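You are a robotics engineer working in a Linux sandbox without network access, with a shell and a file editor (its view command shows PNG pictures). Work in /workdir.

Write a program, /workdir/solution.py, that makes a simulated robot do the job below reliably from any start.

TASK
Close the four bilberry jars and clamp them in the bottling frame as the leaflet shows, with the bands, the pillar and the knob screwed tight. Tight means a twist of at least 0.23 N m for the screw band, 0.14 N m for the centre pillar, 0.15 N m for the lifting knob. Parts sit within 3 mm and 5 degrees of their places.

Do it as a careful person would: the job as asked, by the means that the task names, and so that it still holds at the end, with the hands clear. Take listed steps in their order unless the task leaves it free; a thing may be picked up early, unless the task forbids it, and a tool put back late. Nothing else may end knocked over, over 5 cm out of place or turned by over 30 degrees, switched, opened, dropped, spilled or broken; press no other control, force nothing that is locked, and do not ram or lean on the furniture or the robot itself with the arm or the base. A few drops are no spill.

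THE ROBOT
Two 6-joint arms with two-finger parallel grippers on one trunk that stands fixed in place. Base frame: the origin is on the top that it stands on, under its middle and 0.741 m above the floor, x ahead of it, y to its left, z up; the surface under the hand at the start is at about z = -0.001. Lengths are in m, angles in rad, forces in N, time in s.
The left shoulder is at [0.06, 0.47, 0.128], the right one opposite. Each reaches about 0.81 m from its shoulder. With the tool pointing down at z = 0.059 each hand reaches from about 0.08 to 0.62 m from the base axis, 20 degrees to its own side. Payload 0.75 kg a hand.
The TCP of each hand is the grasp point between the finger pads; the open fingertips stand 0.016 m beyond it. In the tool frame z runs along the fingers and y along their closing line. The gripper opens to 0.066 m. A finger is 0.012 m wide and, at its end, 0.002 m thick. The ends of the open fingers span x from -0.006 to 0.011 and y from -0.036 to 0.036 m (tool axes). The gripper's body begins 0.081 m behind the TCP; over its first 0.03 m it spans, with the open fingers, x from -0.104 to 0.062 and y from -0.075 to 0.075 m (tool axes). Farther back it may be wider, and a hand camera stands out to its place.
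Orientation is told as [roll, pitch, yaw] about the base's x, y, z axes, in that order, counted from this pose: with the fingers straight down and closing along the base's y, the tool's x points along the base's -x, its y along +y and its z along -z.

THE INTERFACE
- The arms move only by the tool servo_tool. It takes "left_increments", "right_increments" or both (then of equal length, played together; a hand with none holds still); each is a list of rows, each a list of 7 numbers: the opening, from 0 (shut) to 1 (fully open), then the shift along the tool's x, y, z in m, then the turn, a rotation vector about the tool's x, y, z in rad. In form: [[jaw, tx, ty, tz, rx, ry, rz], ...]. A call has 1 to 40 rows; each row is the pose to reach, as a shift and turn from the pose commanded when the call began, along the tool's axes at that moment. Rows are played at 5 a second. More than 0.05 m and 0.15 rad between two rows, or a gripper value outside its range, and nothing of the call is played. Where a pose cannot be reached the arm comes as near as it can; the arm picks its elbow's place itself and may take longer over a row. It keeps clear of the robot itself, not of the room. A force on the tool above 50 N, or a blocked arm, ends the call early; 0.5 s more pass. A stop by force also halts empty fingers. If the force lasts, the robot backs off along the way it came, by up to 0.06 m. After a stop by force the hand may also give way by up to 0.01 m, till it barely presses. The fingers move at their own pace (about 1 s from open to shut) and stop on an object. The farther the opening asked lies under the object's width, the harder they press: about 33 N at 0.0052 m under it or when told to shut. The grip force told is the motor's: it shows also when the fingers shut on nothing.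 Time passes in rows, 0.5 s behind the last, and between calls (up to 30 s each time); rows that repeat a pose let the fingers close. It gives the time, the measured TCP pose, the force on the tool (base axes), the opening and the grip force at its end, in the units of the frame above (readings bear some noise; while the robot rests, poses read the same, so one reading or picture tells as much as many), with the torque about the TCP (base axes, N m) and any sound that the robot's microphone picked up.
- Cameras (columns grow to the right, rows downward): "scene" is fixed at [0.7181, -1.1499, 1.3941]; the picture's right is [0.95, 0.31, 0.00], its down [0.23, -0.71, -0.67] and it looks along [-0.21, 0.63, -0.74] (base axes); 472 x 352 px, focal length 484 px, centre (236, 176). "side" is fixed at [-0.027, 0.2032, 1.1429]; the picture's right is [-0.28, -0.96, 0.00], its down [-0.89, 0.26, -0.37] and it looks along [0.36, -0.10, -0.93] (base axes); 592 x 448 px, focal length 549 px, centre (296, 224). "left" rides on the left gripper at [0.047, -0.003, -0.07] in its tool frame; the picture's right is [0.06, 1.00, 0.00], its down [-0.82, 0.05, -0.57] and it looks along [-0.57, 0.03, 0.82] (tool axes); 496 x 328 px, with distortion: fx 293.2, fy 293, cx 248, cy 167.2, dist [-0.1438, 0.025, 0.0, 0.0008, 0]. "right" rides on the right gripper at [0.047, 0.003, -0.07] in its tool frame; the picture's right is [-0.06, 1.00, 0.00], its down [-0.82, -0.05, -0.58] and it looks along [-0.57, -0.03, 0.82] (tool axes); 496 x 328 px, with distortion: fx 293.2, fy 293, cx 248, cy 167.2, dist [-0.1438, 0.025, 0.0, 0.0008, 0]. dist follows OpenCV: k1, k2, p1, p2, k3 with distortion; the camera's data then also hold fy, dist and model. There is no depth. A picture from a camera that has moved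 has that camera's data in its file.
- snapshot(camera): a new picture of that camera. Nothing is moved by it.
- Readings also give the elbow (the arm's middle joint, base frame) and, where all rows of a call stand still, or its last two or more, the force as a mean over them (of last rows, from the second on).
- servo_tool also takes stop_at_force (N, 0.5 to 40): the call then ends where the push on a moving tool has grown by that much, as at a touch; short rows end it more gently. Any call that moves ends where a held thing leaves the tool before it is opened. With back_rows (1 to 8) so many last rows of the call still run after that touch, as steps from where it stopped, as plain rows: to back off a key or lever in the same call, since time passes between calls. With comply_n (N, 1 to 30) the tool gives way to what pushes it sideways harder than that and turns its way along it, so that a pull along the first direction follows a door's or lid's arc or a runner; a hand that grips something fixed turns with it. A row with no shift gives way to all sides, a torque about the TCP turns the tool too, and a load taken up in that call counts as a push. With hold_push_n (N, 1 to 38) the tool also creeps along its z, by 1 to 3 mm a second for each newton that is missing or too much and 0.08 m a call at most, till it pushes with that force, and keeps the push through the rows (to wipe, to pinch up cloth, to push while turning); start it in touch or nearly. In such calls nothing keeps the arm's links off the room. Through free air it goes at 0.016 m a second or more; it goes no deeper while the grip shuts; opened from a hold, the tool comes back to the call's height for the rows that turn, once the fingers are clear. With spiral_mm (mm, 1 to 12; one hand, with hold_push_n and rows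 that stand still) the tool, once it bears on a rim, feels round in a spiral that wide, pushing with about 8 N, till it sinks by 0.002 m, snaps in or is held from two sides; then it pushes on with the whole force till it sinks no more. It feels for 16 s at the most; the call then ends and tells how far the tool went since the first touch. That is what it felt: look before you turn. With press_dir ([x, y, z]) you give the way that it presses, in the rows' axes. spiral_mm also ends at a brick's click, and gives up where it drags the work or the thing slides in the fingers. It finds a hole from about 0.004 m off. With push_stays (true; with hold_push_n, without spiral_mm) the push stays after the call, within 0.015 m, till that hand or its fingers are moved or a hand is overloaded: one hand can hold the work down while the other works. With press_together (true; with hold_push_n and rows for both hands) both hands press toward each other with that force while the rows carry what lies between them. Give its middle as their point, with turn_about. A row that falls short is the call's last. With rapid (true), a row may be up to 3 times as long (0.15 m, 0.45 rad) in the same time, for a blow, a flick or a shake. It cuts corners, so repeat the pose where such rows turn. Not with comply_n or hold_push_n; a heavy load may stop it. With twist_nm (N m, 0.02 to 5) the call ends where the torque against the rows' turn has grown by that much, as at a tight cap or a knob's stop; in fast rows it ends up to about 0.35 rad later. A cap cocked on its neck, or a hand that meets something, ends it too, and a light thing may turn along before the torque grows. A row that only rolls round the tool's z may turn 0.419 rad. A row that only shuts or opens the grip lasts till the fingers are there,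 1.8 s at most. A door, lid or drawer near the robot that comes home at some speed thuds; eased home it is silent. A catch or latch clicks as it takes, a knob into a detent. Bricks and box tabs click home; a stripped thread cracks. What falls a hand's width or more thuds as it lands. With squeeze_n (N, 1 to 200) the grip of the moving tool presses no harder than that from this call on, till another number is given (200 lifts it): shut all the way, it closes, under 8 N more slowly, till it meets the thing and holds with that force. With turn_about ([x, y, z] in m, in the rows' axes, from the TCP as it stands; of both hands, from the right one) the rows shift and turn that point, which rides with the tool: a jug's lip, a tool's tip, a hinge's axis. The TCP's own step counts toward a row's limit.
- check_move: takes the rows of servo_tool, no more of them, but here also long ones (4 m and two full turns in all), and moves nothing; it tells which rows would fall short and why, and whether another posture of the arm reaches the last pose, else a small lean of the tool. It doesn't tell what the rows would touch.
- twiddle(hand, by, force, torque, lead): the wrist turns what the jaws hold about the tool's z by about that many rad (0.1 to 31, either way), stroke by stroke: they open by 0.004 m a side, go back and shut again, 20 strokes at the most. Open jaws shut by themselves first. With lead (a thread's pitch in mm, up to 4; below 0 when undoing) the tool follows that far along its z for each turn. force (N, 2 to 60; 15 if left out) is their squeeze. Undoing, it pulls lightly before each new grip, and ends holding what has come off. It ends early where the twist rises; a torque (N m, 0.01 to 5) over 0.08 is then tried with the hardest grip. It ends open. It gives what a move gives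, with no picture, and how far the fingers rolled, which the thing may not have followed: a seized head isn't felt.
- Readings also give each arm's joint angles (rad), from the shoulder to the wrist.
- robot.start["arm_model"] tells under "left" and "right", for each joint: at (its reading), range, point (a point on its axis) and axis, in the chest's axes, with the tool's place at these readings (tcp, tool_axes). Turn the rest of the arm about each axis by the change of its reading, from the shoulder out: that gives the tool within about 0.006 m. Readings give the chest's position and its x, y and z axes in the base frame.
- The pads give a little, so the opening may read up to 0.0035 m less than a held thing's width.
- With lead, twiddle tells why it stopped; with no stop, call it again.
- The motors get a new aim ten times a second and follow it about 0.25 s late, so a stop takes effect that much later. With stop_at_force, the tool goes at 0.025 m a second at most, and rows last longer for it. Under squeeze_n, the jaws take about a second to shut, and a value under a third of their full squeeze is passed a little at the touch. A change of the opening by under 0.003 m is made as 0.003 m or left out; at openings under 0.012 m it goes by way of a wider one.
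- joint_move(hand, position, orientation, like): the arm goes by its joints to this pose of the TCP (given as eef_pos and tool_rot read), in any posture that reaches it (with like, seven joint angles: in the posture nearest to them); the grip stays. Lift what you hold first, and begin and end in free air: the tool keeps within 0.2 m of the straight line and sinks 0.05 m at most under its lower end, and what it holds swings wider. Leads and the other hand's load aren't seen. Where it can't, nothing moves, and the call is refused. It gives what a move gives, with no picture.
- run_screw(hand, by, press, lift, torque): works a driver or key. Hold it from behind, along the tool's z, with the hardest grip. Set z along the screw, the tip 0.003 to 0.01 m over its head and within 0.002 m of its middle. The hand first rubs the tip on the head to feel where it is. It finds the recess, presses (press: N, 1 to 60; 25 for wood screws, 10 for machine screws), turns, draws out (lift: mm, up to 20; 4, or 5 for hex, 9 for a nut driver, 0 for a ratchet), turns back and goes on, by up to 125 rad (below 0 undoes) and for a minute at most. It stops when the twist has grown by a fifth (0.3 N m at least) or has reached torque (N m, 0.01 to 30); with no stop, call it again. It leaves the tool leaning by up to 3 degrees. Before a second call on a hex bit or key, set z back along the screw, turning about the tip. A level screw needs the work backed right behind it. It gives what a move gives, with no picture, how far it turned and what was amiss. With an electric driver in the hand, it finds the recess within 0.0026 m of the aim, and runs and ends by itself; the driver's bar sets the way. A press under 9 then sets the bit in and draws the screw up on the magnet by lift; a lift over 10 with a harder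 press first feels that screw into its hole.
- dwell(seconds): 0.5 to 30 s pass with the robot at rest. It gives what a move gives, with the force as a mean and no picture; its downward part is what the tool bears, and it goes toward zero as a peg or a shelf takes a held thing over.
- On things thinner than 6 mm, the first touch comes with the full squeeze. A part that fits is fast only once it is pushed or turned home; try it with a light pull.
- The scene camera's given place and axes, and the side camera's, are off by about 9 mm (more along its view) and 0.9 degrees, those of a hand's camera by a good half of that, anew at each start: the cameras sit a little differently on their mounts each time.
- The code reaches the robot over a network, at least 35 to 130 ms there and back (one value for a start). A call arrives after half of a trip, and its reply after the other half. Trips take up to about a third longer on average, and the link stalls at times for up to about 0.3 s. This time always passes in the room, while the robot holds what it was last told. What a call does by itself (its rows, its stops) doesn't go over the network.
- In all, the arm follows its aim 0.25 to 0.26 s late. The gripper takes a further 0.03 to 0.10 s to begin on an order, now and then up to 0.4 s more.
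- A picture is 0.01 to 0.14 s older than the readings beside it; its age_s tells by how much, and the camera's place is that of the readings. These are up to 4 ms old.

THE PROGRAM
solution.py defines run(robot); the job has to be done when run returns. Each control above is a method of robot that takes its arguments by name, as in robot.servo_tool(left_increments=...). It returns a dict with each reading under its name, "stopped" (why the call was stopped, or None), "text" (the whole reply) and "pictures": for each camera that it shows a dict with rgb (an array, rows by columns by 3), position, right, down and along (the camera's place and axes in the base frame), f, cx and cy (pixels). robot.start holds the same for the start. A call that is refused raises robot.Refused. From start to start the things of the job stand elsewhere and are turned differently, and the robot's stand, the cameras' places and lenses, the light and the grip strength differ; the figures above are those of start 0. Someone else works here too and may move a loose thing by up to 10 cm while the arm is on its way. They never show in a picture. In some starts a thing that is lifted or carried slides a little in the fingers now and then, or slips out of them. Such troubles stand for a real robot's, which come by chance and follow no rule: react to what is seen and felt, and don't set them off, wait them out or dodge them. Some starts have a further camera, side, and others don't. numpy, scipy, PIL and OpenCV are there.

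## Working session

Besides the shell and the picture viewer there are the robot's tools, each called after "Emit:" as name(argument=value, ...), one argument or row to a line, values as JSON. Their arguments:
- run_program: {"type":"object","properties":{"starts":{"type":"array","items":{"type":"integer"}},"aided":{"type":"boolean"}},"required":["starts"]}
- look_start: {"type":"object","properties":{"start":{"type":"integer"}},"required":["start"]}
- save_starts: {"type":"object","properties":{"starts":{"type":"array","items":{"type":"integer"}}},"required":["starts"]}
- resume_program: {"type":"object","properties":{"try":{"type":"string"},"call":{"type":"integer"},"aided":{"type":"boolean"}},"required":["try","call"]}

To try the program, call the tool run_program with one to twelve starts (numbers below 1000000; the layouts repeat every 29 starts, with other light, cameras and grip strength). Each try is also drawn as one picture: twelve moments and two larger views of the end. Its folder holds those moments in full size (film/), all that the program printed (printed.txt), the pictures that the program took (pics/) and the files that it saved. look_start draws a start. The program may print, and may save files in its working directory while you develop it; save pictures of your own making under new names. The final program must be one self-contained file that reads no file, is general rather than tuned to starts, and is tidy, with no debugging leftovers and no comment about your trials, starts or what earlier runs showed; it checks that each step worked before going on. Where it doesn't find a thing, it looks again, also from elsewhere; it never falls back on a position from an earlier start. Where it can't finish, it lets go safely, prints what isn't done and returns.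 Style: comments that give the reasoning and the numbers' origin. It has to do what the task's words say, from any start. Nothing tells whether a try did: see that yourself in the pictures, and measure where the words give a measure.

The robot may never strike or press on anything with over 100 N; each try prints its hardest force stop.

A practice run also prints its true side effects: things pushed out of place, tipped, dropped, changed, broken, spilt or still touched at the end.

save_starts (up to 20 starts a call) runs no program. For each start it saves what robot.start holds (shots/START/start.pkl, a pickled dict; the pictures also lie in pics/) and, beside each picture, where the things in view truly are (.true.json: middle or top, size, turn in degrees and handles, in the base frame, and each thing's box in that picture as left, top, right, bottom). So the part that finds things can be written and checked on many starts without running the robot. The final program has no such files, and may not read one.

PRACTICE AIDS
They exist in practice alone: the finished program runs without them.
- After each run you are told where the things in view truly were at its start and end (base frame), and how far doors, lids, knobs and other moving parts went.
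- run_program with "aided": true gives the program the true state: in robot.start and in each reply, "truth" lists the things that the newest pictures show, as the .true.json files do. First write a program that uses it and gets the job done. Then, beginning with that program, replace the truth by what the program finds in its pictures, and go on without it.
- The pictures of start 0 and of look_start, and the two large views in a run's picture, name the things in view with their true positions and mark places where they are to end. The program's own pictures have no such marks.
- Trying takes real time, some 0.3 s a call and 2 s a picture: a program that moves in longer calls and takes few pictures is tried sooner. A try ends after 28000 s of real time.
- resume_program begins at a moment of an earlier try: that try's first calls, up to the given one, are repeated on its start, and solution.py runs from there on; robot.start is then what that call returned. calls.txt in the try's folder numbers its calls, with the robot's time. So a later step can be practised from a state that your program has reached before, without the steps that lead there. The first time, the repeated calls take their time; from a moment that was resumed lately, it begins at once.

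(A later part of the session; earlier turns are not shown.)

```bash
cd /workdir && cat src/e_calib.py src/f_find.py src/g_scene.py
```

```text
# ----------------------------------------------------------------------------------------
# Calibrating the arms
# ----------------------------------------------------------------------------------------


class Calibration:
    """Adjusts the arms' errors, the table's height and the places of things that were seen
    from several poses, until all sightings agree (a bundle adjustment)."""

    # How large each unknown is expected to be. The tool is told to be off by 2 to 6 degrees
    # in all, a hand camera by about 5 mm and half a degree, the table by up to 1 cm.
    ARM = np.array([0.02, 0.01, 0.01, 0.05, 0.035, 0.035] + [0.004] * 3 + [0.008] * 3 + [0.007] * 6)
    WOBBLE = np.array([0.0003] * 3 + [0.001] * 3)
    TABLE = 0.01

    def __init__(self, arms):
        self.arms, self.table = arms, 0.0
        self.evidence = []  # pairs of a sighting and the thing that it shows; None for fingers

    def add_fingers(self, view):
        sighting = Sighting(view, Thing(Fingers(view.width), view.tcp, view.tool), self.ARM[12:])
        if sighting.support > 0.6:
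            self.evidence.append((sighting, None))

    def solve(self, patiences=(30, 10, 3, 1, 1)):
        views = list(dict.fromkeys(sighting.view for sighting, _ in self.evidence))
        things = list(dict.fromkeys(thing for _, thing in self.evidence if thing))
        sizes = [[self.TABLE]] + [self.ARM] * len(self.arms) + [self.WOBBLE] * len(views)
        sizes += [[0.05, 0.05, 0, 0, 0, 0.1 * bool(thing.shape.sides)] for thing in things]
        scale = np.concatenate(sizes)
        slots = dict(zip([self, *self.arms, *views, *things],
                         np.split(np.arange(len(scale)), np.cumsum([len(size) for size in sizes]))))
        for patience in patiences:
            state = np.concatenate([[self.table], *(arm.errors for arm in self.arms),
                                    *(view.wobble for view in views), np.zeros(6 * len(things))]) / (scale + 1e-12)
            stiffness = np.ones(len(scale))
            for view in views:  # a view that fits badly may stray, and so pulls little
                stiffness[slots[view]] = 1 / (1 + (state[slots[view]] ** 2).sum() / (30 * patience))
            matrix, pull = np.diag(stiffness), stiffness * state
            for sighting, thing in self.evidence:
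                used, motions = self.motions(sighting.view, thing, slots)
                shown = thing or Thing(None, sighting.view.tcp, sighting.view.tool)
                misses, slopes, weights = sighting.equations(shown, patience)
                slopes = slopes @ motions * scale[used]
                matrix[np.ix_(used, used)] += (slopes.T * weights) @ slopes
                pull[used] += (slopes.T * weights) @ misses
            step = -np.linalg.solve(matrix, pull) * scale
            self.table += step[0]
            for arm in self.arms:
                arm.errors = arm.errors + step[slots[arm]]
            for view in views:
                view.wobble = view.wobble + step[slots[view]]
                view.update()
            for thing in things:
                moved = thing.moved(step[slots[thing]])
                thing.top, thing.axes = moved.top + step[0] * UP, moved.axes

    def motions(self, view, thing, slots):
        """The unknowns that bear on a sighting, and how each moves the thing against the camera."""
        top = thing.top if thing else view.tcp
        mount = -carried(top - view.eye) @ np.kron(np.eye(2), view.tool)
        if not thing:
            return slots[view.arm][12:], mount
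        tool, foot = -carried(top - view.tcp), -carried(top - view.arm.links.shoulder)
        joints = tool @ view.arm.links.jacobian(view.angles)
        return (np.concatenate([slots[self], slots[view.arm], slots[view], slots[thing]]),
                np.hstack([np.eye(6)[:, 2:3], joints, foot, mount, tool, np.eye(6)]))


# ----------------------------------------------------------------------------------------
# Finding things on the table
# ----------------------------------------------------------------------------------------

CELL = 0.004
# Maps of the table cover what the two arms can reach.
GRID = np.stack(np.meshgrid(np.arange(-0.25, 0.85, CELL), np.arange(-0.85, 0.95, CELL), [0.0], indexing="ij"), -1)[:, :, 0]


def ramp(value, low, high):
    return np.clip((value - low) / (high - low), 0, 1)


def mean_within(values, inner, outer):
    """The mean of a map over a ring round each cell."""
    span = np.arange(-int(outer / CELL) - 1, int(outer / CELL) + 2) * CELL
    radius = np.hypot(span, span[:, None])
    kernel = ramp(radius, outer + CELL / 2, outer - CELL / 2) * ramp(radius, inner - CELL, inner)
    return cv2.filter2D(values, -1, kernel / kernel.sum())


def tints(image):
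    """Red and blue against green, as logarithms, which shade and exposure hardly change."""
    levels = np.log(image + 8)
    return levels[..., 0] - levels[..., 1], levels[..., 2] - levels[..., 1]


class Colours:
    """How much each pixel of a view looks like the table or like each kind of part, 0 to 1.

    The table is the one large surface that lacks red. The limits for the parts lie between
    their own tints (red, blue): berries (0.3, 0.25), rubber (0.5, -0.2), brass (0.2, -0.7),
    and those of the things beside them: wood (0.17, -0.17), steel and paper (0.05, 0).
    """

    def __init__(self, view, table_tint):
        red, blue = tints(view.image)
        table_red, table_blue = table_tint
        self.table = ramp(red, 0.25 * table_red, 0.6 * table_red) * ramp(abs(blue - table_blue), 0.25, 0.15)
        # Pale and dark things stand out best in red, against the table's own level near by.
        level = np.log(view.image[..., 0] + 8)
        ground = cv2.blur(level * self.table, (91, 91)) / (cv2.blur(self.table, (91, 91)) + 1e-6)
        grey = ramp(red, 0.3, 0.2) * ramp(blue, -0.35, -0.2)
        steel = ramp(level - ground, 0.1, 0.35) * grey * (1 - self.table)
        self.like = {
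            FRAME: steel, PLATE: steel, PILLAR: steel,
            JAR: ramp(np.minimum(red, blue + 0.05), 0.08, 0.22),
            RING: ramp(red, 0.22, 0.4) * ramp(blue, 0.1, 0) * ramp(red + blue, -0.2, 0),
            DISC: ramp(level - ground, 0.08, 0.3) * ramp(red, 0.06, -0.04) * grey,
            BAND: ramp(blue, -0.2, -0.4) * ramp(red + blue, -0.05, -0.25),
            KNOB: ramp(level - red - ground + table_red, -0.15, -0.45) * grey * (1 - self.table) * ramp(blue, 0.35, 0.2),
        }


# The radii (mm) between which a part's top shows its colour, and how deep under the top.
FACES = {FRAME: (0, 100, 0), JAR: (0, 14, 6), RING: (19, 24, 0), DISC: (0, 21, 0), BAND: (17, 26, 3),
         PILLAR: (0, 9, 0), PLATE: (0, 85, 19), KNOB: (0, 17, 3)}


def table_tint(views):
    """The table's tint in one camera: the middle one among all pixels that lack red."""
    red, blue = tints(np.array([view.image[::8, ::8] for view in views]))
    lacking = red < 0.6 * np.percentile(red, 5)
    return np.median(red[lacking]), np.median(blue[lacking])


def candidates(shape, height, views, count):
    """The places where, over all views, a part's colour shows on its face and not round it."""
    inner, outer, depth = np.array(FACES[shape]) * MM
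    points = GRID + (height - depth) * UP
    total, weights = np.zeros((2, *GRID.shape[:2])), 0.0
    for view in views:
        weight = view.shows(points) / (1 + (norm(points - view.eye) / 0.5) ** 4)
        pixels = view.project(points)
        total += weight * [sample(view.colours.like[shape], pixels), sample(view.colours.table, pixels)]
        weights = weights + weight
    colour, table = total / (weights + 0.05)
    score = mean_within(colour, inner, outer) - mean_within(colour, 1.2 * outer + 0.008, 1.5 * outer + 0.012)
    score *= ramp(mean_within(table, outer, outer + 0.06), 0.03, 0.15)
    peaks = (score == ndimage.maximum_filter(score, int(2 * outer / CELL) + 1)) & (score > 0.08)
    order = np.argsort(-score[peaks])[:count]
    return [(Thing(shape, place + height * UP), value) for place, value in zip(GRID[peaks][order], score[peaks][order])]


PARTS = {JAR: 4, RING: 4, DISC: 4, BAND: 4, PILLAR: 1, PLATE: 1, KNOB: 1}
PEG_TOP = 0.0275  # of a ring on its peg, over the table


def standing(shift, turn=0.0, rise=MM):
    """The spread of a guess for a thing that stands upright."""
    return np.array([shift, shift, rise, 0, 0, turn])


def coloured_share(view, thing):
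    """How much of a part's top shows its colour."""
    inner, outer, depth = FACES[thing.shape]
    outline = circle((inner + outer) / 2)[0]
    points = thing.at(np.column_stack([outline, np.full(len(outline), -depth)]) * MM)
    shown = view.shows(points)
    return sample(view.colours.like[thing.shape], view.project(points)[None])[0] @ shown / max(shown.sum(), 1)


class Scene:
    """What is known of the table: the frame, the parts and the room that is free."""

    def __init__(self, arms):
        self.calibration = Calibration(arms)
        self.frame, self.loose, self.fitted, self.rack = None, [], [], []
        self.room = None

    @property
    def table(self):
        return self.calibration.table

    def things(self, but=()):
        return [thing for thing in [self.frame] + self.loose + self.fitted + self.rack if thing and thing not in but]

    def tall(self, but=()):
        return [thing for thing in self.things(but) if thing.shape in (JAR, PILLAR)]

    def calibrate(self, views):
        """Calibrates one arm on its fingers and on the frame. Tells whether that was found."""
        calibration = self.calibration
        for view in views[1::4]:
            calibration.add_fingers(view)
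        self.adjust(views)
        # An uncalibrated camera is up to 6 degrees off, and so some 4 cm at the frame.
        spread = [0.012, 0.012, 0.015, 0.035, 0.035, 0.5]
        for guess, _ in candidates(FRAME, self.table + FRAME.height, views, 3):
            deck = guess.at(FRAME.edges(UP)[0])
            for view in sorted(views, key=lambda view: -view.shows(deck).mean())[:4]:
                first = Sighting(view, guess, spread)
                if first.support > 0.7 and first.seen > 0.5:
                    self.take_frame(first.thing, views)
                    return True
        return False

    def take_frame(self, seen, views):
        if not self.frame:
            self.frame = Thing(FRAME, [*seen.top[:2], self.table + FRAME.height], about_z(yaw_of(seen.axes)))
        # Both arms have to call the same side of the square its front.
        turn = yaw_of(self.frame.axes) - yaw_of(seen.axes)
        guess = Thing(FRAME, seen.top, about_z(turn - wrap(turn, np.pi / 2) + yaw_of(seen.axes)))
        left = list(views)
        for spread in ([0.015] * 3 + [0.035] * 3, [0.004] * 3 + [0.01] * 3):
            for sighting in [Sighting(view, guess, spread) for view in left]:
                if sighting.support > 0.7 and sighting.seen > 0.3:
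                    self.calibration.evidence.append((sighting, self.frame))
                    left.remove(sighting.view)
            self.adjust(views)
            guess = self.frame

    def follow_frame(self, view, others=()):
        """Takes the frame, and all on it, to be where this view shows it."""
        level = Thing(FRAME, [*self.frame.top[:2], self.table + FRAME.height], about_z(yaw_of(self.frame.axes)))
        sighting = Sighting(view, level, [0.002, 0.002, 0.001, 0.003, 0.003, 0.01], [*self.tall(), *others])
        show('frame', sighting)
        if sighting.support > 0.6:
            for thing in self.fitted:
                thing.become(sighting.thing.outside(self.frame.inside(thing)))
            self.frame.become(sighting.thing)
        return sighting.support > 0.6

    def adjust(self, views):
        self.calibration.solve()
        for view in views:
            view.update()

    def confirm(self, guess, views):
        """Fits a guess in the nearest views. Returns its merit, the thing and the good sightings."""
        others, turns = self.tall(), bool(guess.shape.sides)
        near = sorted((view for view in views if view.shows(guess.top, others)),
                      key=lambda view: norm(view.eye - guess.top))[:5]
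        rough = [Sighting(view, guess, standing(0.004, 0.5 * turns), others) for view in near[:3]]
        best = max(rough, key=lambda sighting: sighting.support * min(sighting.seen, 0.8), default=None)
        if not best or best.support < 0.55:
            return 0.0, guess, []
        thing = Thing(guess.shape, [*best.thing.top[:2], guess.top[2]], best.thing.axes)
        sightings = [Sighting(view, thing, standing(0.002, 0.06 * turns), others) for view in near]
        # A drawing or a lid at another height shows at another place in each view.
        merits = [s.support * ramp(norm(s.thing.top - thing.top) / norm(s.view.eye - thing.top), 0.025, 0.012)
                  for s in sightings]
        seen = np.array([s.seen for s in sightings])
        return merits @ seen / (seen.sum() + 0.15), thing, [s for s, m in zip(sightings, merits) if m * s.seen > 0.45]

    def find(self, shape, views, count):
        """Adds the likeliest parts of a kind that are not known yet; returns their sightings."""
        found = []
        for height in [shape.height] + [PEG_TOP] * (shape is RING):
            for guess, colour in candidates(shape, self.table + height, views, 12):
                if self.vacant(guess) and colour > 0.2:
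                    merit, thing, sightings = self.confirm(guess, views)
                    if merit > 0.55:
                        found.append((merit + 0.3 * colour, thing, sightings))
        evidence = []
        for _, thing, sightings in sorted(found, key=lambda entry: -entry[0]):
            if count and self.vacant(thing):
                self.loose.append(thing)
                evidence += [(sighting, thing) for sighting in sightings]
                count -= 1
        return evidence

    def vacant(self, guess):
        return all(thing.gap(guess.top) > 0.005 for thing in self.things(but=self.rack))

    def map_room(self, views):
        """Maps the distance to whatever else stands there: all that is neither table nor a part."""
        table, other = np.zeros((2, *GRID.shape[:2]), bool)
        points = GRID + self.table * UP
        for view in views:
            shown = view.shows(points)
            bare = sample(cv2.erode(view.colours.table, np.ones((3, 3))), view.project(points)) > 0.5
            table |= shown & bare
            strange = shown & ~bare
            strange[strange] = ~np.any([thing.hides(points[strange], view.eye, 0.01) for thing in self.things()], 0)
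            other |= strange
        for thing in self.things():
            table |= thing.gap(points) < 0
        other = ndimage.binary_opening(other & ~table, iterations=2)
        # What no view shows goes with whichever of the two lies nearer.
        taken = ndimage.distance_transform_edt(~other) < ndimage.distance_transform_edt(~table)
        self.room = (ndimage.distance_transform_edt(~taken) - ndimage.distance_transform_edt(taken)) * CELL
```

```bash
cd /workdir && cat src/h_plan.py src/i_job.py x/dev.py x/e6.py x/r.py mk.sh; cat calls.py mont.py lab.py; ls runs; ls runs/017_start0 runs/017_start0/seen | head -80
```

```text
# ----------------------------------------------------------------------------------------
# Planning grips and ways
# ----------------------------------------------------------------------------------------

# How deep under a part's top the fingertips take it, its width there, and the squeeze.
Grip = namedtuple("Grip", "depth width squeeze")
GRIPS = {JAR: Grip(0.037, 0.052, 30), RING: Grip(0.012, 0.043, 200), DISC: Grip(0.0045, 0.046, 10),
         BAND: Grip(0.014, 0.052, 20), PILLAR: Grip(0.016, 0.022, 30), PLATE: Grip(0.015, 0.0276, 33),
         KNOB: Grip(0.013, 0.038, 20)}
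PADS = np.array([0.003, 0, TIP])  # midway between the fingertips, in the tool frame
# Points on the open hand: the fingers' tips, middles and roots, the camera, the body's underside.
HAND = np.array([(x, side * y, z) for side in (1, -1)
                 for xs, y, z in [((-6, 11), 36, 16), ((-14, 15), 49, -15), ((-22, 22), 62, -48), ((47, 60), 20, -68)]
                 for x in xs]
                + [(x, y, -81) for x in np.linspace(-104, 62, 7) for y in np.linspace(-75, 75, 6)]) * MM
POLE = 0.03  # the radius of the post in the robot's middle
CRUISE = 0.21  # the TCP's height on long ways: a carried jar then clears the others by 4 cm
YAWS = np.arange(24) * np.pi / 12
LEANS = np.arange(9) * 0.1

Leg = namedtuple("Leg", "cost arm take put target")  # take and put are the tool's axes


def grip_place(part, axes):
    """The TCP's place for gripping a part with these tool axes."""
    return part.top - GRIPS[part.shape].depth * part.axes[:, 2] - axes @ PADS


def crowding(scene, tcp, axes, but=()):
    """A cost for each pose that grows as the hand comes nearer than 25 mm to anything."""
    points = tcp[..., None, :] + HAND @ np.swapaxes(axes, -1, -2)
    cells = np.moveaxis((points - GRID[0, 0])[..., :2] / CELL, -1, 0)
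    # The leaflet's stand, the one tall thing near the work, leans back by a quarter.
    gaps = [ndimage.map_coordinates(scene.room, cells, order=1, mode="nearest") + 0.25 * points[..., 2],
            norm(points[..., :2]) - POLE - 0.02]
    gaps += [np.maximum(thing.gap(points), points[..., 2] - thing.top[2] - thing.shape.above)
             for thing in scene.things(but)]
    return ((np.clip(0.025 - np.min(gaps, -1), 0, 0.04) / 0.012) ** 4).sum(0)


def grip_costs(scene, arm, part, axes, but, rise=0.01):
    """How awkward it is to hold a part at its place with each of these axes, and to lift it."""
    tcp = grip_place(part, axes)
    lifted, high = tcp + (rise + 0.04) * UP, tcp + (scene.table + CRUISE - tcp[..., 2:]) * UP
    possible = (arm.reaches(tcp, axes) & arm.reaches(arm.within_reach(high, axes), axes)
                & (norm(arm.within_reach(tcp + rise * UP, axes) - tcp - rise * UP) < 1e-6))
    angles = arm.angles_for(tcp, axes)
    cost = (crowding(scene, tcp, axes, but) + norm(arm.within_reach(lifted, axes, 0.5) - lifted) / 0.01
            + (np.arccos(-axes[..., 2, 2].clip(-1, 1)) / 0.3) ** 2 + (angles[..., 3] / 0.4) ** 2 + (angles[..., 5] / 2.2) ** 2)
    return np.where(possible, cost, np.inf)


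def grip_axes(part, by_flats=True):
    """The tool axes to choose from, by lean and yaw. What has flat sides is taken by two of them."""
    sides = part.shape.sides if by_flats else 0
    yaws = yaw_of(part.axes) + np.pi / 2 + np.arange(sides) * 2 * np.pi / sides if sides else YAWS
    return tool_axes(yaws, LEANS[:, None])


def best_leg(scene, arm, part, target):
    """The easiest way for one arm to carry a part to a target."""
    takes, puts = grip_axes(part), grip_axes(target, part.shape is JAR)
    costs = (grip_costs(scene, arm, part, takes, [part])[:, :, None]
             + grip_costs(scene, arm, target, puts, [part, scene.frame], 0.035 if part.shape in (JAR, PLATE) else 0.02)[:, None, :])
    lean, take, put = np.unravel_index(costs.argmin(), costs.shape)
    return Leg(costs.min(), arm, takes[lean, take], puts[lean, put], target)


def route(scene, arm, tcp, axes):
    """Up, round the shoulder and down; where something is in the way, nearer to the shoulder."""
    def raised(place, tool):
        return arm.within_reach(place + max(scene.table + CRUISE - place[2], 0) * UP, tool), tool

    def tucked(place, tool, radius):
        offset = (place - arm.links.shoulder) * [1, 1, 0]
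        return place - unit(offset) * max(norm(offset) - radius, 0), tool

    def upright(place, tool, start, end):
        heights = np.linspace(start, end, int(abs(end - start) / 0.025) + 2)[1:]
        return [(arm.within_reach(np.array([*place[:2], height]), tool), tool) for height in heights]

    first, last = raised(arm.tcp, arm.axes), raised(tcp, axes)
    ways = []
    for radius in (1, 0.45, 0.38, 0.3, 0.22):
        stops = [first, tucked(*first, radius), tucked(*last, radius), last] if radius < 1 else [first, last]
        way = [(arm.within_reach(*pose), pose[1]) for pair in itertools.pairwise(stops) for pose in arm.arc(*pair)]
        places, tools = (np.array(column) for column in zip(*way))
        ways.append((crowding(scene, places, tools).max() + 100 * (~arm.reaches(places, tools)).any() - radius, way))
    return (upright(arm.tcp, arm.axes, arm.tcp[2], first[0][2]) + min(ways, key=lambda entry: entry[0])[1]
            + upright(tcp, axes, last[0][2], tcp[2]))


# ----------------------------------------------------------------------------------------
# The job
# ----------------------------------------------------------------------------------------

# Poses as Arm.polar_pose takes them. The first looks sweep the table; the last five go round
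# the frame with the wrist turned ever farther, which tells the joints' offsets apart.
PARKED = (0.0, 0.2, 0.3, -0.1)
SWEEP = [(inward, 0.2, 0.3, -0.15) for inward in (-0.7, -0.2, 0.3, 0.8, 1.3, 1.85)]
ROUND = [(1.15, 0.38, 0.26, 0, 1.0), (1.0, 0.42, 0.26, 0, 0.2), (0.9, 0.42, 0.26, 0.1, -0.6),
         (0.9, 0.42, 0.26, 0, -1.4), (1.0, 0.42, 0.24, -0.1, -2.3)]


class Job:
    def __init__(self, robot):
        self.robot = robot
        self.arms = [Arm(robot, "left"), Arm(robot, "right")]
        self.scene = Scene(self.arms)
        self.tints = {}
        self.busy = None  # the arm that is not parked

    def look(self, arm):
        reply = self.robot.snapshot(camera=arm.name)
        return View(arm, reply["pictures"][arm.name])

    def travel(self, arm, tcp, axes):
        if self.busy not in (arm, None):
            self.park()
        self.busy = arm
        if not arm.command_known and arm.tcp[2] > 0.12:
            arm.fix_command()
        if self.scene.room is None:
            return arm.go(arm.arc((arm.tcp, arm.axes), (tcp, axes)))
        return arm.go(route(self.scene, arm, tcp, axes))

    def park(self):
        if self.busy:
            self.travel(self.busy, *self.busy.polar_pose(*PARKED))
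        self.busy = None

    def survey(self):
        scene, views = self.scene, []
        self.busy = self.arms[1]
        for arm in self.arms:
            own = []
            for pose in SWEEP + ROUND:
                self.travel(arm, *arm.polar_pose(*pose))
                own.append(self.look(arm))
            self.tints[arm] = table_tint(own)
            for view in own:
                view.colours = Colours(view, self.tints[arm])
            if not scene.calibrate(own):
                raise Trouble("the bottling frame was not found")
            views += own
        scene.adjust(views)
        for shape, count in PARTS.items():
            scene.calibration.evidence += scene.find(shape, views, count)
            scene.adjust(views)
        scene.rack = [Thing(RACK, [*ring.top[:2], scene.table + RACK.height]) for ring in scene.loose if ring.shape is RING]
        scene.map_room(views)
        scene.calibration.evidence = []

    def take(self, arm, part, axes):
        scene, grip = self.scene, GRIPS[part.shape]
        arm.opening = OPEN
        tcp, sight = grip_place(part, axes), axes @ (PADS - arm.mount()[0])
        self.travel(arm, tcp + sight * max(scene.table + 0.135 - tcp[2], 0.05) / sight[2], axes)
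        for spread, height in ((0.005, grip.depth + 0.012), (0.002, 0.004)):
            seen = Sighting(self.look(arm), part, standing(spread, 0.05 * bool(part.shape.sides)), scene.tall([part]))
            show('take', seen)
            if seen.support < 0.5:
                raise Trouble("lost")
            part.top, part.axes = seen.thing.top, seen.thing.axes
            tcp = grip_place(part, axes)
            if spread > 0.003:
                over = arm.within_reach(np.array([*tcp[:2], arm.tcp[2]]), axes)
                arm.go(between((arm.tcp, arm.axes), (over, axes), 0.025, 0.13) + between((over, axes), (tcp + height * UP, axes), 0.02, 0.13))
            else:
                arm.creep(tcp + height * UP, axes, PADS, 0.008)
            log('  at', (arm.tcp - tcp - height * UP) @ axes * 1e3)
        arm.creep(tcp, axes, PADS)
        log('  at', (arm.tcp - tcp) @ axes * 1e3, arm.force)
        arm.set_fingers(grip.width if part.shape is RING else 0, grip.squeeze)
        log('  shut', (arm.tcp - tcp) @ axes * 1e3, arm.force, arm.width, arm.grip)
        arm.held = Thing(part.shape, (part.top - arm.tcp) @ arm.axes * [1, 0, 1], arm.axes.T @ part.axes)
        scene.loose.remove(part)
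        stopped = arm.go([(arm.within_reach(arm.tcp + height * UP, axes), arm.axes) for height in (0.012, 0.03, 0.05)])
        if stopped:
            arm.fix_command()
        log('  lifted', (arm.tcp - tcp) @ axes * 1e3, arm.force, arm.width, arm.grip)


# ---- dev logging ----
import pickle as _pk, os as _os, traceback as _tb
np.set_printoptions(precision=2,suppress=True,linewidth=200)
_LOG=open('log.txt','w'); _R=[None]; _N=[0]
def log(*a):
    print('%3d'%(_R[0].n if _R[0] else 0),*['%.4g'%x if isinstance(x,(float,np.floating)) else x for x in a],file=_LOG); _LOG.flush()
def show(txt,s):
    _os.makedirs('seen',exist_ok=True); v=s.view; t=s.thing; _N[0]+=1
    log('SEE',_N[0],txt,t.shape.name,'sup %.2f seen %.2f'%(s.support,s.seen),'d',(t.top-s.guess.top)@v.tool*1e3,rotation_vector(t.axes@s.guess.axes.T)@v.tool*1e3)
    P=v.project(t.at(s.points)); ok=np.ones(len(P),bool)
    if hasattr(s,'planes') and len(s.planes)==len(P): ok=(abs(s.equations(t,1)[0])<.9)&(s.clear>.25)
    im=cv2.resize(np.clip(v.image[...,::-1],0,255).astype('u1'),None,fx=2,fy=2,interpolation=cv2.INTER_CUBIC)
    for p,o in zip(P,ok): cv2.circle(im,tuple(int(x) for x in np.round(16*(2*p+.5))),20,(0,255,0) if o else (0,0,255),-1,cv2.LINE_AA,4)
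    cv2.imwrite('seen/%03d.jpg'%_N[0],im[::-1,::-1])
    with open('seen/all.pkl','ab') as f: _pk.dump(dict(i=_N[0],call=_R[0].n,txt=txt,arm=v.arm.name,errors=v.arm.errors,angles=v.angles,read_pose=v.read_pose,width=v.width,shape=t.shape.name,top=t.top,axes=t.axes,gtop=s.guess.top,gaxes=s.guess.axes,support=s.support,seen=s.seen,others=[(o.shape.name,o.top,o.axes) for o in s.others]),f)
def truth(txt='',near=None,r=.03):
    for t in _R[0].last.get('truth') or []:
        if near is None or norm(np.array(t['centre'][:2])-near[:2])<r: log('   TRUE',txt,t['name'],t['centre'],t['foot_top_z'],'yaw',t['yaw'],'tilt',t['tilt'],t['size'])
class Rec:
    def __init__(s,robot):
        s._r=robot; s.start=robot.start; s.Refused=robot.Refused; s.f=open('calls.pkl','wb'); s.n=0; s.last=robot.start; _pk.dump(('start',{},robot.start),s.f); _R[0]=s
    def __getattr__(s,k):
        def f(**kw):
            s.n+=1
            try: r=getattr(s._r,k)(**kw)
            except s.Refused as e:
                _pk.dump((k,kw,{'refused':str(e)}),s.f); s.f.flush(); log('REFUSED',k,e); raise
            _pk.dump((k,kw,r),s.f); s.f.flush(); s.last=r
            ex=[l for l in r['text'].split('\n') if not l.startswith(('left_','right_','chest','time','taken','truth')) and 'joints allow' not in l]
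            if ex or r['stopped']: log('   [%s]'%k,*ex,'| stopped=%s'%r['stopped'] if r['stopped'] else '')
            return r
        return f
_SHAPES={s.name:s for s in (FRAME,JAR,RING,DISC,BAND,PILLAR,PLATE,KNOB,RACK,SPOT)}
class _P(_pk.Pickler):
    def persistent_id(s,o):
        if isinstance(o,Rec): return 'robot'
        if isinstance(o,Shape): return o.name
        if isinstance(o,type) and globals().get(o.__name__) is o: return 'class '+o.__name__
class _U(_pk.Unpickler):
    def persistent_load(s,p): return _R[0] if p=='robot' else globals()[p[6:]] if p.startswith('class ') else _SHAPES[p]
def save(job):
    with open('job%d.pkl'%_R[0].n,'wb') as f: _P(f).dump(job)
    log('SAVED')
def restore(robot,run,call):
    Rec(robot).n=call
    return _U(open('/workdir/runs/%s/job%d.pkl'%(run,call),'rb')).load()
# rise of the top over the one below, depth of entry
FIT={JAR:(.081,.025),RING:(.0035,.002),DISC:(.005,.007),BAND:(.0015+.006,.010),PILLAR:(.062+.008,.004),PLATE:(.022,.033),KNOB:(.025+.006,.004)}
def seat_of(below,shape): return Thing(shape,below.top+FIT[shape][0]*UP,below.axes)
def put(job,leg,below,release=True):
    S=job.scene; a=leg.arm; sh=a.held.shape; entry=FIT[sh][1]
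    st=job.travel(a,grip_place(seat_of(below,sh),leg.put)+(entry+.016)*UP,leg.put); log('carried',a.width,a.grip,a.force)
    if st: v=job.look(a); truth(); raise Trouble('slip')
    v=job.look(a)
    s=Sighting(v,a.tool.outside(a.held),[.002,.0005,.001,.005,.04,.005] if sh is not RING else [.002,.0005,.003,.05,.12,0],axes=v.tool); show('held',s); a.held=a.tool.inside(s.thing); log('held',a.held.top*1e3)
    S.follow_frame(v,[s.thing]); T=seat_of(below,sh)
    def pose(rise):
        R=leg.put; R=rotation(np.cross((R@a.held.axes)[:,2],S.frame.axes[:,2]))@R
        if sh is JAR: R=about_z(wrap(yaw_of(S.frame.axes)-yaw_of(R@a.held.axes),np.pi/2))@R
        return T.top+rise*UP-R@a.held.top,R
    def where(txt):
        h=a.tool.outside(a.held); d=h.at([0,0,-sh.height])-T.at([0,0,-sh.height]); log('  ',txt,d@about_z(yaw_of(a.axes))*1e3,'tilt',h.axes[:2,2]*1e3,'F',a.force,a.moment,'w',a.width); return d[2]
    z=where('hover'); foot=a.held.at([0,0,-sh.height]); dz=min(.004,entry+.001)
    if z<entry+.013: a.line(*pose(entry+.018))
    a.line(*pose(entry+.008),step=.005); where('near')
    for h in (.003,.001): a.creep(*pose(entry+h),foot); where('creep')
    a.creep(*pose(entry-dz),foot); z=where('try')
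    for r in (.0015,.003):
        if z>entry-dz+.0015 and sh is not RING: a.stir(foot,list(np.linspace(r/3,r,18))+[r/2,0],.001); z=where('stir')
    if z>.001: a.stir(foot,[.0005]*(3+int(entry/.004))+[0],z+.001); where('down')
    if not release: return T,pose,where
    a.set_fingers(min(a.width+.012,OPEN)); where('open')
    a.line(a.within_reach(a.tcp+(GRIPS[sh].depth+.02)*UP,a.axes),a.axes); a.opening=OPEN
    v=job.look(a); truth('',T.top); S.follow_frame(v,[T]); s=Sighting(v,seat_of(below,sh),[.001,.001,.002,.01,.01,.02],S.tall() if sh is JAR else []); show('set',s)
    S.fitted.append(s.thing); return s.thing
def stage(job,sh,tops,release=True):
    S=job.scene; todo=list(range(len(tops)))
    while todo:
        P=[t for t in S.loose if t.shape is sh]
        if not P: break
        L=[[min((best_leg(S,a,p,seat_of(tops[g],sh)) for a in job.arms),key=lambda l:l.cost) for g in todo] for p in P]
        pm=min(itertools.permutations(range(len(todo)),len(P)),key=lambda pm:sum(min(L[i][j].cost,1e3) for i,j in enumerate(pm)))
        i,j=(max if sh is JAR else min)(enumerate(pm),key=lambda e:L[e[0]][e[1]].cost); leg=L[i][j]
        log('=====',sh.name,leg.arm.name,'lean',np.arccos(np.clip(-leg.take[2,2],-1,1)),'cost',leg.cost)
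        try:
            job.take(leg.arm,P[i],leg.take); tops[todo[j]]=put(job,leg,tops[todo[j]]); todo.pop(j)
        except Trouble as e:
            log('TROUBLE',e)
            if P[i] in S.loose: S.loose.remove(P[i])
        save(job)
def run(robot):
    job=restore(robot,'011_start0',111); S=job.scene
    stage(job,RING,job.tops)
#!/bin/bash
cat src/*.py "$@" > solution.py; python3 -m py_compile solution.py; date
import pickle,sys,numpy as np
def load(run):
    f=open(f'/workdir/runs/{run}/calls.pkl','rb'); L=[]
    while True:
        try: L.append(pickle.load(f))
        except EOFError: return L
if __name__=='__main__':
    from mont import mont
    L=load(sys.argv[1]); P=[list(r['pictures'].values())[0]['rgb'][::-1,::-1,::-1] for k,kw,r in L if k=='snapshot']
    ids=eval(sys.argv[5]) if len(sys.argv)>5 else range(len(P))
    mont([np.ascontiguousarray(P[i]) for i in ids],sys.argv[2],int(sys.argv[3]),float(sys.argv[4]))
import sys, cv2, numpy as np
def mont(files, out, cols=2, scale=1.0, crop=None):
    ims=[]
    for f in files:
        im=cv2.imread(f) if isinstance(f,str) else f
        if im is None: continue
        if crop: im=im[crop[1]:crop[3],crop[0]:crop[2]]
        im=cv2.resize(im,None,fx=scale,fy=scale,interpolation=cv2.INTER_CUBIC if scale>1 else cv2.INTER_AREA)
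        if isinstance(f,str): cv2.putText(im,f[-28:],(3,12),0,0.4,(0,255,255),1)
        ims.append(im)
    h=max(i.shape[0] for i in ims); w=max(i.shape[1] for i in ims)
    rows=(len(ims)+cols-1)//cols
    M=np.zeros((rows*h,cols*w,3),np.uint8)
    for k,i in enumerate(ims):
        M[k//cols*h:k//cols*h+i.shape[0],k%cols*w:k%cols*w+i.shape[1]]=i
    cv2.imwrite(out,M)
if __name__=='__main__':
    mont(sys.argv[4:],sys.argv[1],int(sys.argv[2]),float(sys.argv[3]))
# offline helpers
import glob,pickle,json,time,sys,os
exec(''.join(open(f).read() for f in sorted(glob.glob('/workdir/src/*.py'))))
from calls import load
from mont import mont
np.set_printoptions(precision=2,suppress=True,linewidth=200)
class Fake:
    def __init__(s,start): s.start=start
RUNS={**{s:f'008_start{s}' for s in (0,1,3,5,8,11,14,17,20,22,25,26)},2:'007_start2',27:'007_start27'}
def views_of(run):
    L=load(run); rb=Fake(L[0][2]); arms={n:Arm(rb,n) for n in('left','right')}; V=[]
    for k,kw,r in L[1:]:
        if k=='snapshot':
            v=View(arms[kw['camera']],r['pictures'][kw['camera']]); v.rgb=r['pictures'][kw['camera']]['rgb']; v.truth=r.get('truth'); V.append(v)
        elif 'left_eef_pos' in r:
            for a in arms.values(): a.read(r)
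    return list(arms.values()),V
def old_views():
    rb=Fake(pickle.load(open('shots/1/start.pkl','rb'))); arms={n:Arm(rb,n) for n in('left','right')}; V=[]
    for l in pickle.load(open('runs/004_start1/log.pkl','rb')):
        if l.get('pic') is None: continue
        a=arms[l['n']]; a.angles=a.links.angles(np.insert(l['q'],2,0)); a.read_pose=(np.array(l['p']),np.array(l['R'])); a.width=l['w']
        v=View(a,l['pic']); v.rgb=l['pic']['rgb']; V.append(v)
    return list(arms.values()),V
def draw(s,size=360,thing=None,pad=1.25,txt=''):
    v=s.view; t=thing or s.thing; P=v.project(t.at(s.points)); 
    if len(P)==0: return np.zeros((size,size,3),'u1')
    c=(P.max(0)+P.min(0))/2; h=max((P.max(0)-P.min(0)).max()*pad/2,12); k=size/2/h
    M=np.array([[-k,0,size/2+k*c[0]],[0,-k,size/2+k*c[1]]]); im=cv2.warpAffine(np.ascontiguousarray(v.rgb[...,::-1]),M,(size,size),flags=cv2.INTER_CUBIC)
    ok=np.ones(len(P),bool)
    if hasattr(s,'planes') and len(s.planes)==len(P): ok=(abs(s.equations(t,1)[0])<.9)&(s.clear>.25)
    for p,o in zip(P,ok): cv2.circle(im,tuple(int(x) for x in np.round(16*(M@np.r_[p,1]))),16,(0,255,0) if o else (0,0,255),-1,cv2.LINE_AA,4)
    cv2.putText(im,'%s %.2f %.2f'%(txt,s.support,s.seen),(2,12),0,.45,(0,255,255),1); return im
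def truth_of(st):
    T={}
    for f in glob.glob(f'shots/{st}/pics/*.true.json'):
        d=json.load(open(f)); d=d if isinstance(d,list) else d.get('things',d)
        for t in d: T[(t['name'],tuple(t['centre']))]=t
    return list(T.values())
SH={'bottling frame':FRAME,'bilberry jar':JAR,'sealing ring':RING,'glass disc':DISC,'screw band':BAND,'keeper plate':PLATE}
def true_things(st,table):
    return [Thing(SH[t['name']],[*t['centre'][:2],table+(0.028 if t['name']=='sealing ring' else SH[t['name']].height)],about_z(np.radians(t['yaw']))) for t in truth_of(st)]
def calib_truth(st,av=None):
    arms,V=av or views_of(RUNS[st]); C=Calibration(arms)
    for a in arms:
        for v in [v for v in V if v.arm is a][1:8:3]: C.add_fingers(v)
    C.solve(); T=true_things(st,0.0); fr=[t for t in T if t.shape is FRAME][0]; done=set()
    for sp in ([.015,.015,.015,.03,.03,.04],[.004]*3+[.01]*3):
        for v in V:
            v.update()
            if v in done: continue
            s=Sighting(v,fr,sp)
            if s.support>.7 and s.seen>.3: C.evidence.append((s,fr)); done.add(v)
        C.solve()
    for v in V: v.update()
    for t in T:
        if t is not fr: t.top[2]+=C.table
    return arms,V,C,T,fr
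def rim_ids(s):
    sh=s.thing.shape; P=s.points/MM; ids=np.zeros(len(P),int); best=np.full(len(P),1e9); up=abs(s.tangents[:,2])>.5
    for i,((o,_),d,h) in enumerate(sh.rims):
        e=norm(P[:,None,:2]-o).min(1)+abs(P[:,2]+d)+up*100; ids[e<best]=i; best=np.minimum(e,best)
    for i,((o,_),a,b) in enumerate(sh.walls):
        e=norm(P[:,None,:2]-o).min(1)+(~up)*100; ids[e<best]=i+len(sh.rims); best=np.minimum(e,best)
    out=np.where(up[:,None],unit(P*[1,1,0]),np.cross(s.tangents,UP)); return ids,out
def analyse(Cs,base=[1e-6]*6,lens=[1e-6]*3,link=1e-6,wob=None,zs=1e-6,show=True,pat=.7,armsd=None,grip=[1e-6]*6,dh=1e-6,common=[1e-6]*6):
    # one linear step with extra unknowns, shapes shared by all calibrations
    idx={}; sc=[]; st=[]
    def slot(k,s,v=None):
        if k not in idx: idx[k]=np.arange(len(sc),len(sc)+len(s)); sc.extend(s); st.extend(np.zeros(len(s)) if v is None else v)
        return idx[k]
    rows=[]
    for C in Cs:
        for s,t in C.evidence:
            v=s.view; a=v.arm; sl={C:slot(C,[.01],[C.table]),a:slot(a,C.ARM if armsd is None else armsd,a.errors),v:slot(v,C.WOBBLE if wob is None else wob,v.wobble)}
            if t: sl[t]=slot(t,[.05,.05,zs,1e-6,1e-6,.1 if t.shape.sides else 1e-6])
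            u,M=C.motions(v,t,sl); m,J,w=s.equations(t or Thing(None,v.tcp,v.tool),1e9); U=[u]; A=[J@M]
            if t:
                U.append(slot((a,'base'),base)); A.append(-J@carried(t.top-a.links.shoulder))
                el,wr,tc,_,_=a.links.chain(v.angles); U.append(slot((a,'link'),[link]*2)); A.append(-J[:,:3]@unit(np.array([el-a.links.shoulder,wr-el])).T)
                U.append(slot((a,'grip'),grip)); A.append(-J@carried(t.top-v.tcp)@np.kron(np.eye(2),v.tool))
                U.append(slot((C.arms[0],'common'),common)); A.append(-J@carried(t.top))
                U.append(slot((a,'gain'),[dh]*6)); A.append(-J@carried(t.top-v.tcp)@a.links.jacobian(v.angles)*(v.angles-[-a.side,.3,1.3,0,1.6,0]))
                sh=t.shape; n=len(sh.rims)+len(sh.walls); ids,out=rim_ids(s); oh=np.eye(n)[ids]
                U+=[slot((sh,'r'),[1e-6 if sh is FRAME else .001]+[.001]*(n-1)),slot((sh,'depth'),[1e-6]+[.002]*(n-1)),slot((sh,'top'),[1e-6 if sh is BAND else .003])]
                A+=[oh*(J[:,:3]*(out@t.axes.T)).sum(1)[:,None],-oh*J[:,2:3],J[:,2:3]]
                X=(t.at(s.points)-v.eye)@v.axes; X=unit(X); pl=s.planes*293
                U.append(slot((a,'lens'),lens)); A.append(np.c_[(pl[:,:2]*X[:,:2]).sum(1),pl[:,:2]*X[:,2:]])
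            rows.append((np.concatenate(U),np.hstack(A),m,w))
    sc=np.array(sc); st=np.array(st); x=np.zeros(len(sc))
    for p in (3,1.5,pat,pat,pat):
        H=np.eye(len(sc)); g=st/sc; g=g.copy(); cost=0
        for u,A,m,w in rows:
            r=m+A@x[u]; ww=w/(1+(r/p)**2); B=A*sc[u]; H[np.ix_(u,u)]+=(B.T*ww)@B; g[u]+=(B.T*ww)@m; cost+=(w*p*p*np.log1p((r/p)**2)).sum()
        cost+=(((st+x)/sc)**2).sum(); x=-np.linalg.solve(H,g)*sc
    W=np.array([(st+x)[i] for k,i in idx.items() if isinstance(k,View)]); print('cost %.0f  evid %.0f'%(cost,cost+np.linalg.slogdet(H)[1]),'wob',W.std(0)*1e3)
    if show:
        for k,i in idx.items():
            if isinstance(k,tuple) and sc[i].max()>2e-6 and (show>1 or isinstance(k[0],Shape)): print(k[0].name,k[1],x[i]*1e3)
            if isinstance(k,Arm) and show>1: print(k.name,(st+x)[i]*1e3)
    return idx,x
def add_parts(C,V,T,fr,kinds,sps=(.006,.003),far=.5,sup=.7):
    for sp in sps:
        C.evidence=[e for e in C.evidence if e[1] in(None,fr)]
        for t in T:
            if t.shape not in kinds: continue
            for v in V:
                if norm(v.eye-t.top)>far: continue
                s=Sighting(v,t,[sp,sp,.002,0,0,.3*(t.shape is PILLAR)+.02*(t.shape is JAR)],[o for o in T if o is not t and o.shape in(JAR,PILLAR)])
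                if s.support>sup and s.seen>.6: C.evidence.append((s,t)); s.rel=(v.axes.T@(s.thing.top-v.eye),v.axes.T@s.thing.axes)
        C.solve((10,3,1,1,1,1))
        for v in V: v.update()
        for s,t in C.evidence:
            if hasattr(s,'rel'): s.thing=Thing(t.shape,s.view.eye+s.view.axes@s.rel[0],s.view.axes@s.rel[1])
def start1():
    arms,V=old_views(); a2,V2=views_of(RUNS[1])
    for v in V2: v.arm=arms[v.arm.name=='right']
    arms,VV,C,T,fr=calib_truth(1,(arms,V+V2))
    for t in T:
        if t is not fr: t.top[0]-=.007
    T+=[Thing(KNOB,[.5096,.2475,C.table+KNOB.height]),Thing(PILLAR,[.4585,.124,C.table+PILLAR.height])]
    return arms,VV,C,T,fr
def hough(pairs,rs,ds,outline=lambda r:circle(r,48),minang=0):
    # pairs: (view,thing). mean edge agreement for each (depth, radius), near and far halves
    H=np.zeros((2,len(ds),len(rs))); N=H.copy()
    O=np.array([outline(r)[0] for r in rs]); n=outline(1)[1]; tg=np.cross(UP,np.pad(n,[(0,0),(0,1)]))
    P=np.concatenate([np.broadcast_to(O,(len(ds),)+O.shape),np.broadcast_to(-ds[:,None,None,None],(len(ds),)+O.shape[:2]+(1,))],-1).reshape(-1,len(n),3)*MM
    for v,t in pairs:
        e=(v.eye-t.top)@t.axes; W=t.at(P); px,nn=v.normals(W,tg@t.axes.T); ag=agreement(sample(v.grooves,px),nn); ok=v.shows(W); f=(unit(e[:2]-P[...,:2])*n).sum(-1)
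        for k,sg in enumerate((1,-1)):
            m=ok&(f*sg>.1); H[k]+=(ag*m).sum(1).reshape(H.shape[1:]); N[k]+=m.sum(1).reshape(H.shape[1:])
    return H/np.maximum(N,1)
def heat(H,rs,ds,k=8,txt=''):
    im=cv2.applyColorMap(np.clip(H/max(H.max(),.3)*255,0,255).astype('u1'),cv2.COLORMAP_TURBO); sx=k*(rs[1]-rs[0])*2; sy=k*(ds[1]-ds[0]); im=cv2.resize(im,None,fx=sx,fy=sy,interpolation=cv2.INTER_CUBIC)
    pk=(H==ndimage.maximum_filter(H,5))&(H>.55*H.max()); out=sorted([(round(float(H[i,j]),2),float(round(rs[j],2)),float(round(ds[i],2))) for i,j in zip(*np.nonzero(pk))])[::-1][:8]; print(txt,out)
    for j,r in enumerate(rs):
        if abs(r%5)<1e-6: cv2.putText(im,'|%d'%r,(int((j+.5)*sx)-2,10),0,.35,(255,255,255),1)
    for i,d in enumerate(ds):
        if abs(d%10)<1e-6: cv2.putText(im,'-%d'%d,(0,int((i+.5)*sy)+4),0,.35,(255,255,255),1)
    return im
def coloured(arms,V):
    for a in arms:
        tt=table_tint([v for v in V if v.arm is a])
        for v in V:
            if v.arm is a: v.colours=Colours(v,tt)
LOG=[]
def log(*a): LOG.append(a)
003_start0
004_start1
005_start1
006_start1
007_start2
007_start27
008_start0
008_start1
008_start11
008_start14
008_start17
008_start20
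008_start22
008_start25
008_start26
008_start3
008_start5
008_start8
009_start1
010_start1
010_start2
010_start5
011_start0
011_start1
011_start26
012_start0
013_start0
014_start0
015_start0
016_start0
017_start0
runs/017_start0:
calls.pkl
calls.txt
film
film.png
job132.pkl
job151.pkl
job171.pkl
job190.pkl
log.txt
pics
printed.txt
seen
solution.py

runs/017_start0/seen:
001.jpg
002.jpg
003.jpg
004.jpg
005.jpg
006.jpg
007.jpg
008.jpg
009.jpg
010.jpg
011.jpg
012.jpg
013.jpg
014.jpg
015.jpg
016.jpg
017.jpg
018.jpg
019.jpg
020.jpg
021.jpg
022.jpg
023.jpg
024.jpg
all.pkl
```

View /workdir/start0/pics/000_side.png

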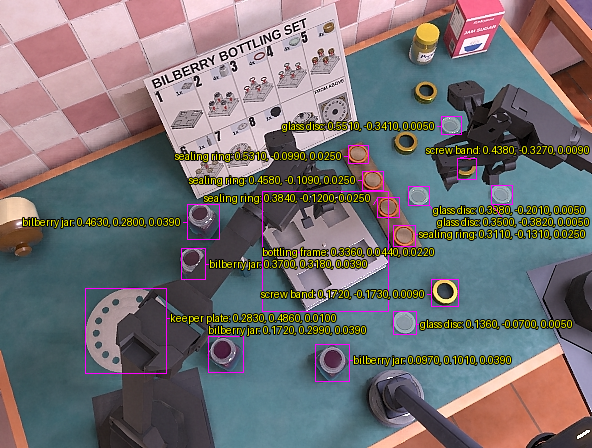

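```bash
cd /workdir && grep -v "stops so far" runs/017_start0/log.txt | head -48 | cut -c1-220; python3 mont.py /tmp/m.png 2 0.75 runs/017_start0/seen/00{1,2,3,4,5,6}.jpg
```

```text
111 ===== sealing ring right lean 0 cost 13.24
114 SEE 1 take sealing ring sup 0.87 seen 1.00 d [-0.59 -0.07  0.6 ] [0. 0. 0.]
115   at [ 0.48 -1.03  1.6 ]
116 SEE 2 take sealing ring sup 0.92 seen 1.00 d [-0.09 -0.25 -0.44] [0. 0. 0.]
117   at [1.18 0.41 0.54]
118   at [ 0.85 -0.34 -0.64] [-0.8  0.6  3.2]
119   shut [ 0.5  -0.4   1.72] [ 0.2 -0.5  3.7] 0.0446 9.4
120    [servo_tool] stopped in row 4 (right hand): the held thing left the tool; the commanded pose is now the measured one | stopped=stopped in row 4 (right hand): the held thing left the tool; the commanded pose is now
121   lifted [  0.95   1.03 -44.4 ] [2.6 3.3 1.1] 0.0416 1
122 carried 0.0416 0.4 [2.5 2.1 4. ]
123 SEE 3 held sealing ring sup 0.75 seen 0.86 d [-1.   -0.18  5.56] [-20.82 -92.68  -0.  ]
123 held [ 1.5  -0.18  7.84]
123 SEE 4 frame bottling frame sup 0.96 seen 0.21 d [ 2.01 -0.18 -1.49] [-0.57  0.59  2.26]
123    hover [ 3.99  1.79 14.76] tilt [ 45.35 -77.51] F [2.5 2.1 4. ] [-0.17  0.11  0.  ] w 0.0416
125    near [0.2  1.45 9.46] tilt [1.05 5.67] F [1.1 2.2 4.2] [-0.2   0.04 -0.02] w 0.0416
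126    creep [-0.24  0.36  4.81] tilt [-2.89  7.44] F [0.7 3.3 3.3] [-0.19  0.11 -0.05] w 0.0416
127    creep [ 0.88 -0.33  3.18] tilt [-6.33  1.15] F [ 4.2  8.4 11.5] [-0.24  0.36 -0.06] w 0.0416
128    try [ 0.82 -0.48  3.24] tilt [-9.17 -6.91] F [ 3.8  8.4 16.1] [-0.26  0.45  0.03] w 0.0419
129    down [ 0.86 -0.54  3.32] tilt [-11.85 -12.  ] F [ 2.3  7.  19.4] [-0.32  0.52  0.01] w 0.0419
130    open [ 0.87 -2.1   3.75] tilt [-18.75 -17.14] F [ 5.2  9.4 19.3] [-0.3   0.6  -0.07] w 0.0538
132    TRUE  bilberry jar [0.295, -0.026, 0.046] [0.006, 0.087] yaw 103 tilt 0 [0.052, 0.052, 0.081]
132    TRUE  sealing ring [0.297, -0.03, 0.087] [0.082, 0.093] yaw 1 tilt 7 [0.047, 0.047, 0.004]
132 SEE 5 frame bottling frame sup 0.99 seen 0.30 d [-0.27  0.35 -0.96] [-0.42  1.57 -2.03]
132 SEE 6 set sealing ring sup 0.90 seen 1.00 d [ 2.62 -1.66  1.17] [ 0.11 -7.23  0.32]
132 SAVED
132 ===== sealing ring right lean 0.1 cost 19.03
134 SEE 7 take sealing ring sup 0.88 seen 1.00 d [-0.56 -1.41  0.38] [0. 0. 0.]
135   at [ 0.98 -1.12 -2.61]
136 SEE 8 take sealing ring sup 0.94 seen 1.00 d [-0.09  0.19  0.02] [0. 0. 0.]
137   at [-0.1   0.67  0.96]
138   at [0.2  0.12 0.83] [0.  2.3 3.7]
139   shut [ 0.07 -0.35  1.34] [-1.7 -2.1  3.1] 0.0442 9.1
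140    [servo_tool] stopped in row 4 (right hand): the held thing left the tool; the commanded pose is now the measured one | stopped=stopped in row 4 (right hand): the held thing left the tool; the commanded pose is now
141   lifted [ -5.32   0.43 -45.84] [-2.6 -4.5 -2.4] 0.0416 0
142 carried 0.0419 0.5 [2.6 4.  4.7]
143 SEE 9 held sealing ring sup 0.75 seen 0.83 d [-0.68 -0.74  5.59] [ -37.16 -193.63   -0.  ]
143 held [ 1.05 -0.74  8.31]
143 SEE 10 frame bottling frame sup 0.00 seen 0.03 d [0. 0. 0.] [0. 0. 0.]
143    hover [ 3.15  0.19 10.12] tilt [-176.28  -85.31] F [2.6 4.  4.7] [-0.24  0.08 -0.03] w 0.0419
145    near [-25.72 -18.4    2.82] tilt [23.48 38.16] F [-2.6 -1.6  2.4] [0.01 0.1  0.02] w 0.0416
146    creep [-1.48 -1.76 -0.78] tilt [-63.89 -67.11] F [-3.7 -3.7 -0.5] [ 0.08 -0.02  0.09] w 0.0416
147    creep [-1.5  -1.73 -0.74] tilt [-61.46 -68.54] F [-4.2 -3.6  0.5] [ 0.03 -0.12 -0.03] w 0.0416
148    try [-1.57 -0.53 -8.3 ] tilt [-58.39 -69.63] F [3.4 8.1 6.6] [-0.32  0.14 -0.1 ] w 0.0429
149    open [  0.39  -0.99 -11.31] tilt [-59.51 -73.28] F [-4.2 -5.4 -3.1] [ 0.18 -0.13 -0.02] w 0.0551
151    TRUE  bilberry jar [0.408, 0.0, 0.046] [0.006, 0.087] yaw -76 tilt 0 [0.052, 0.052, 0.081]
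151 SEE 11 frame bottling frame sup 0.88 seen 0.10 d [-3.48 -1.35 -1.12] [  0.48  -0.27 -10.08]
151 SEE 12 set sealing ring sup 0.46 seen 0.96 d [0.34 0.43 2.46] [-0.64  4.49  0.08]
151 SAVED
```

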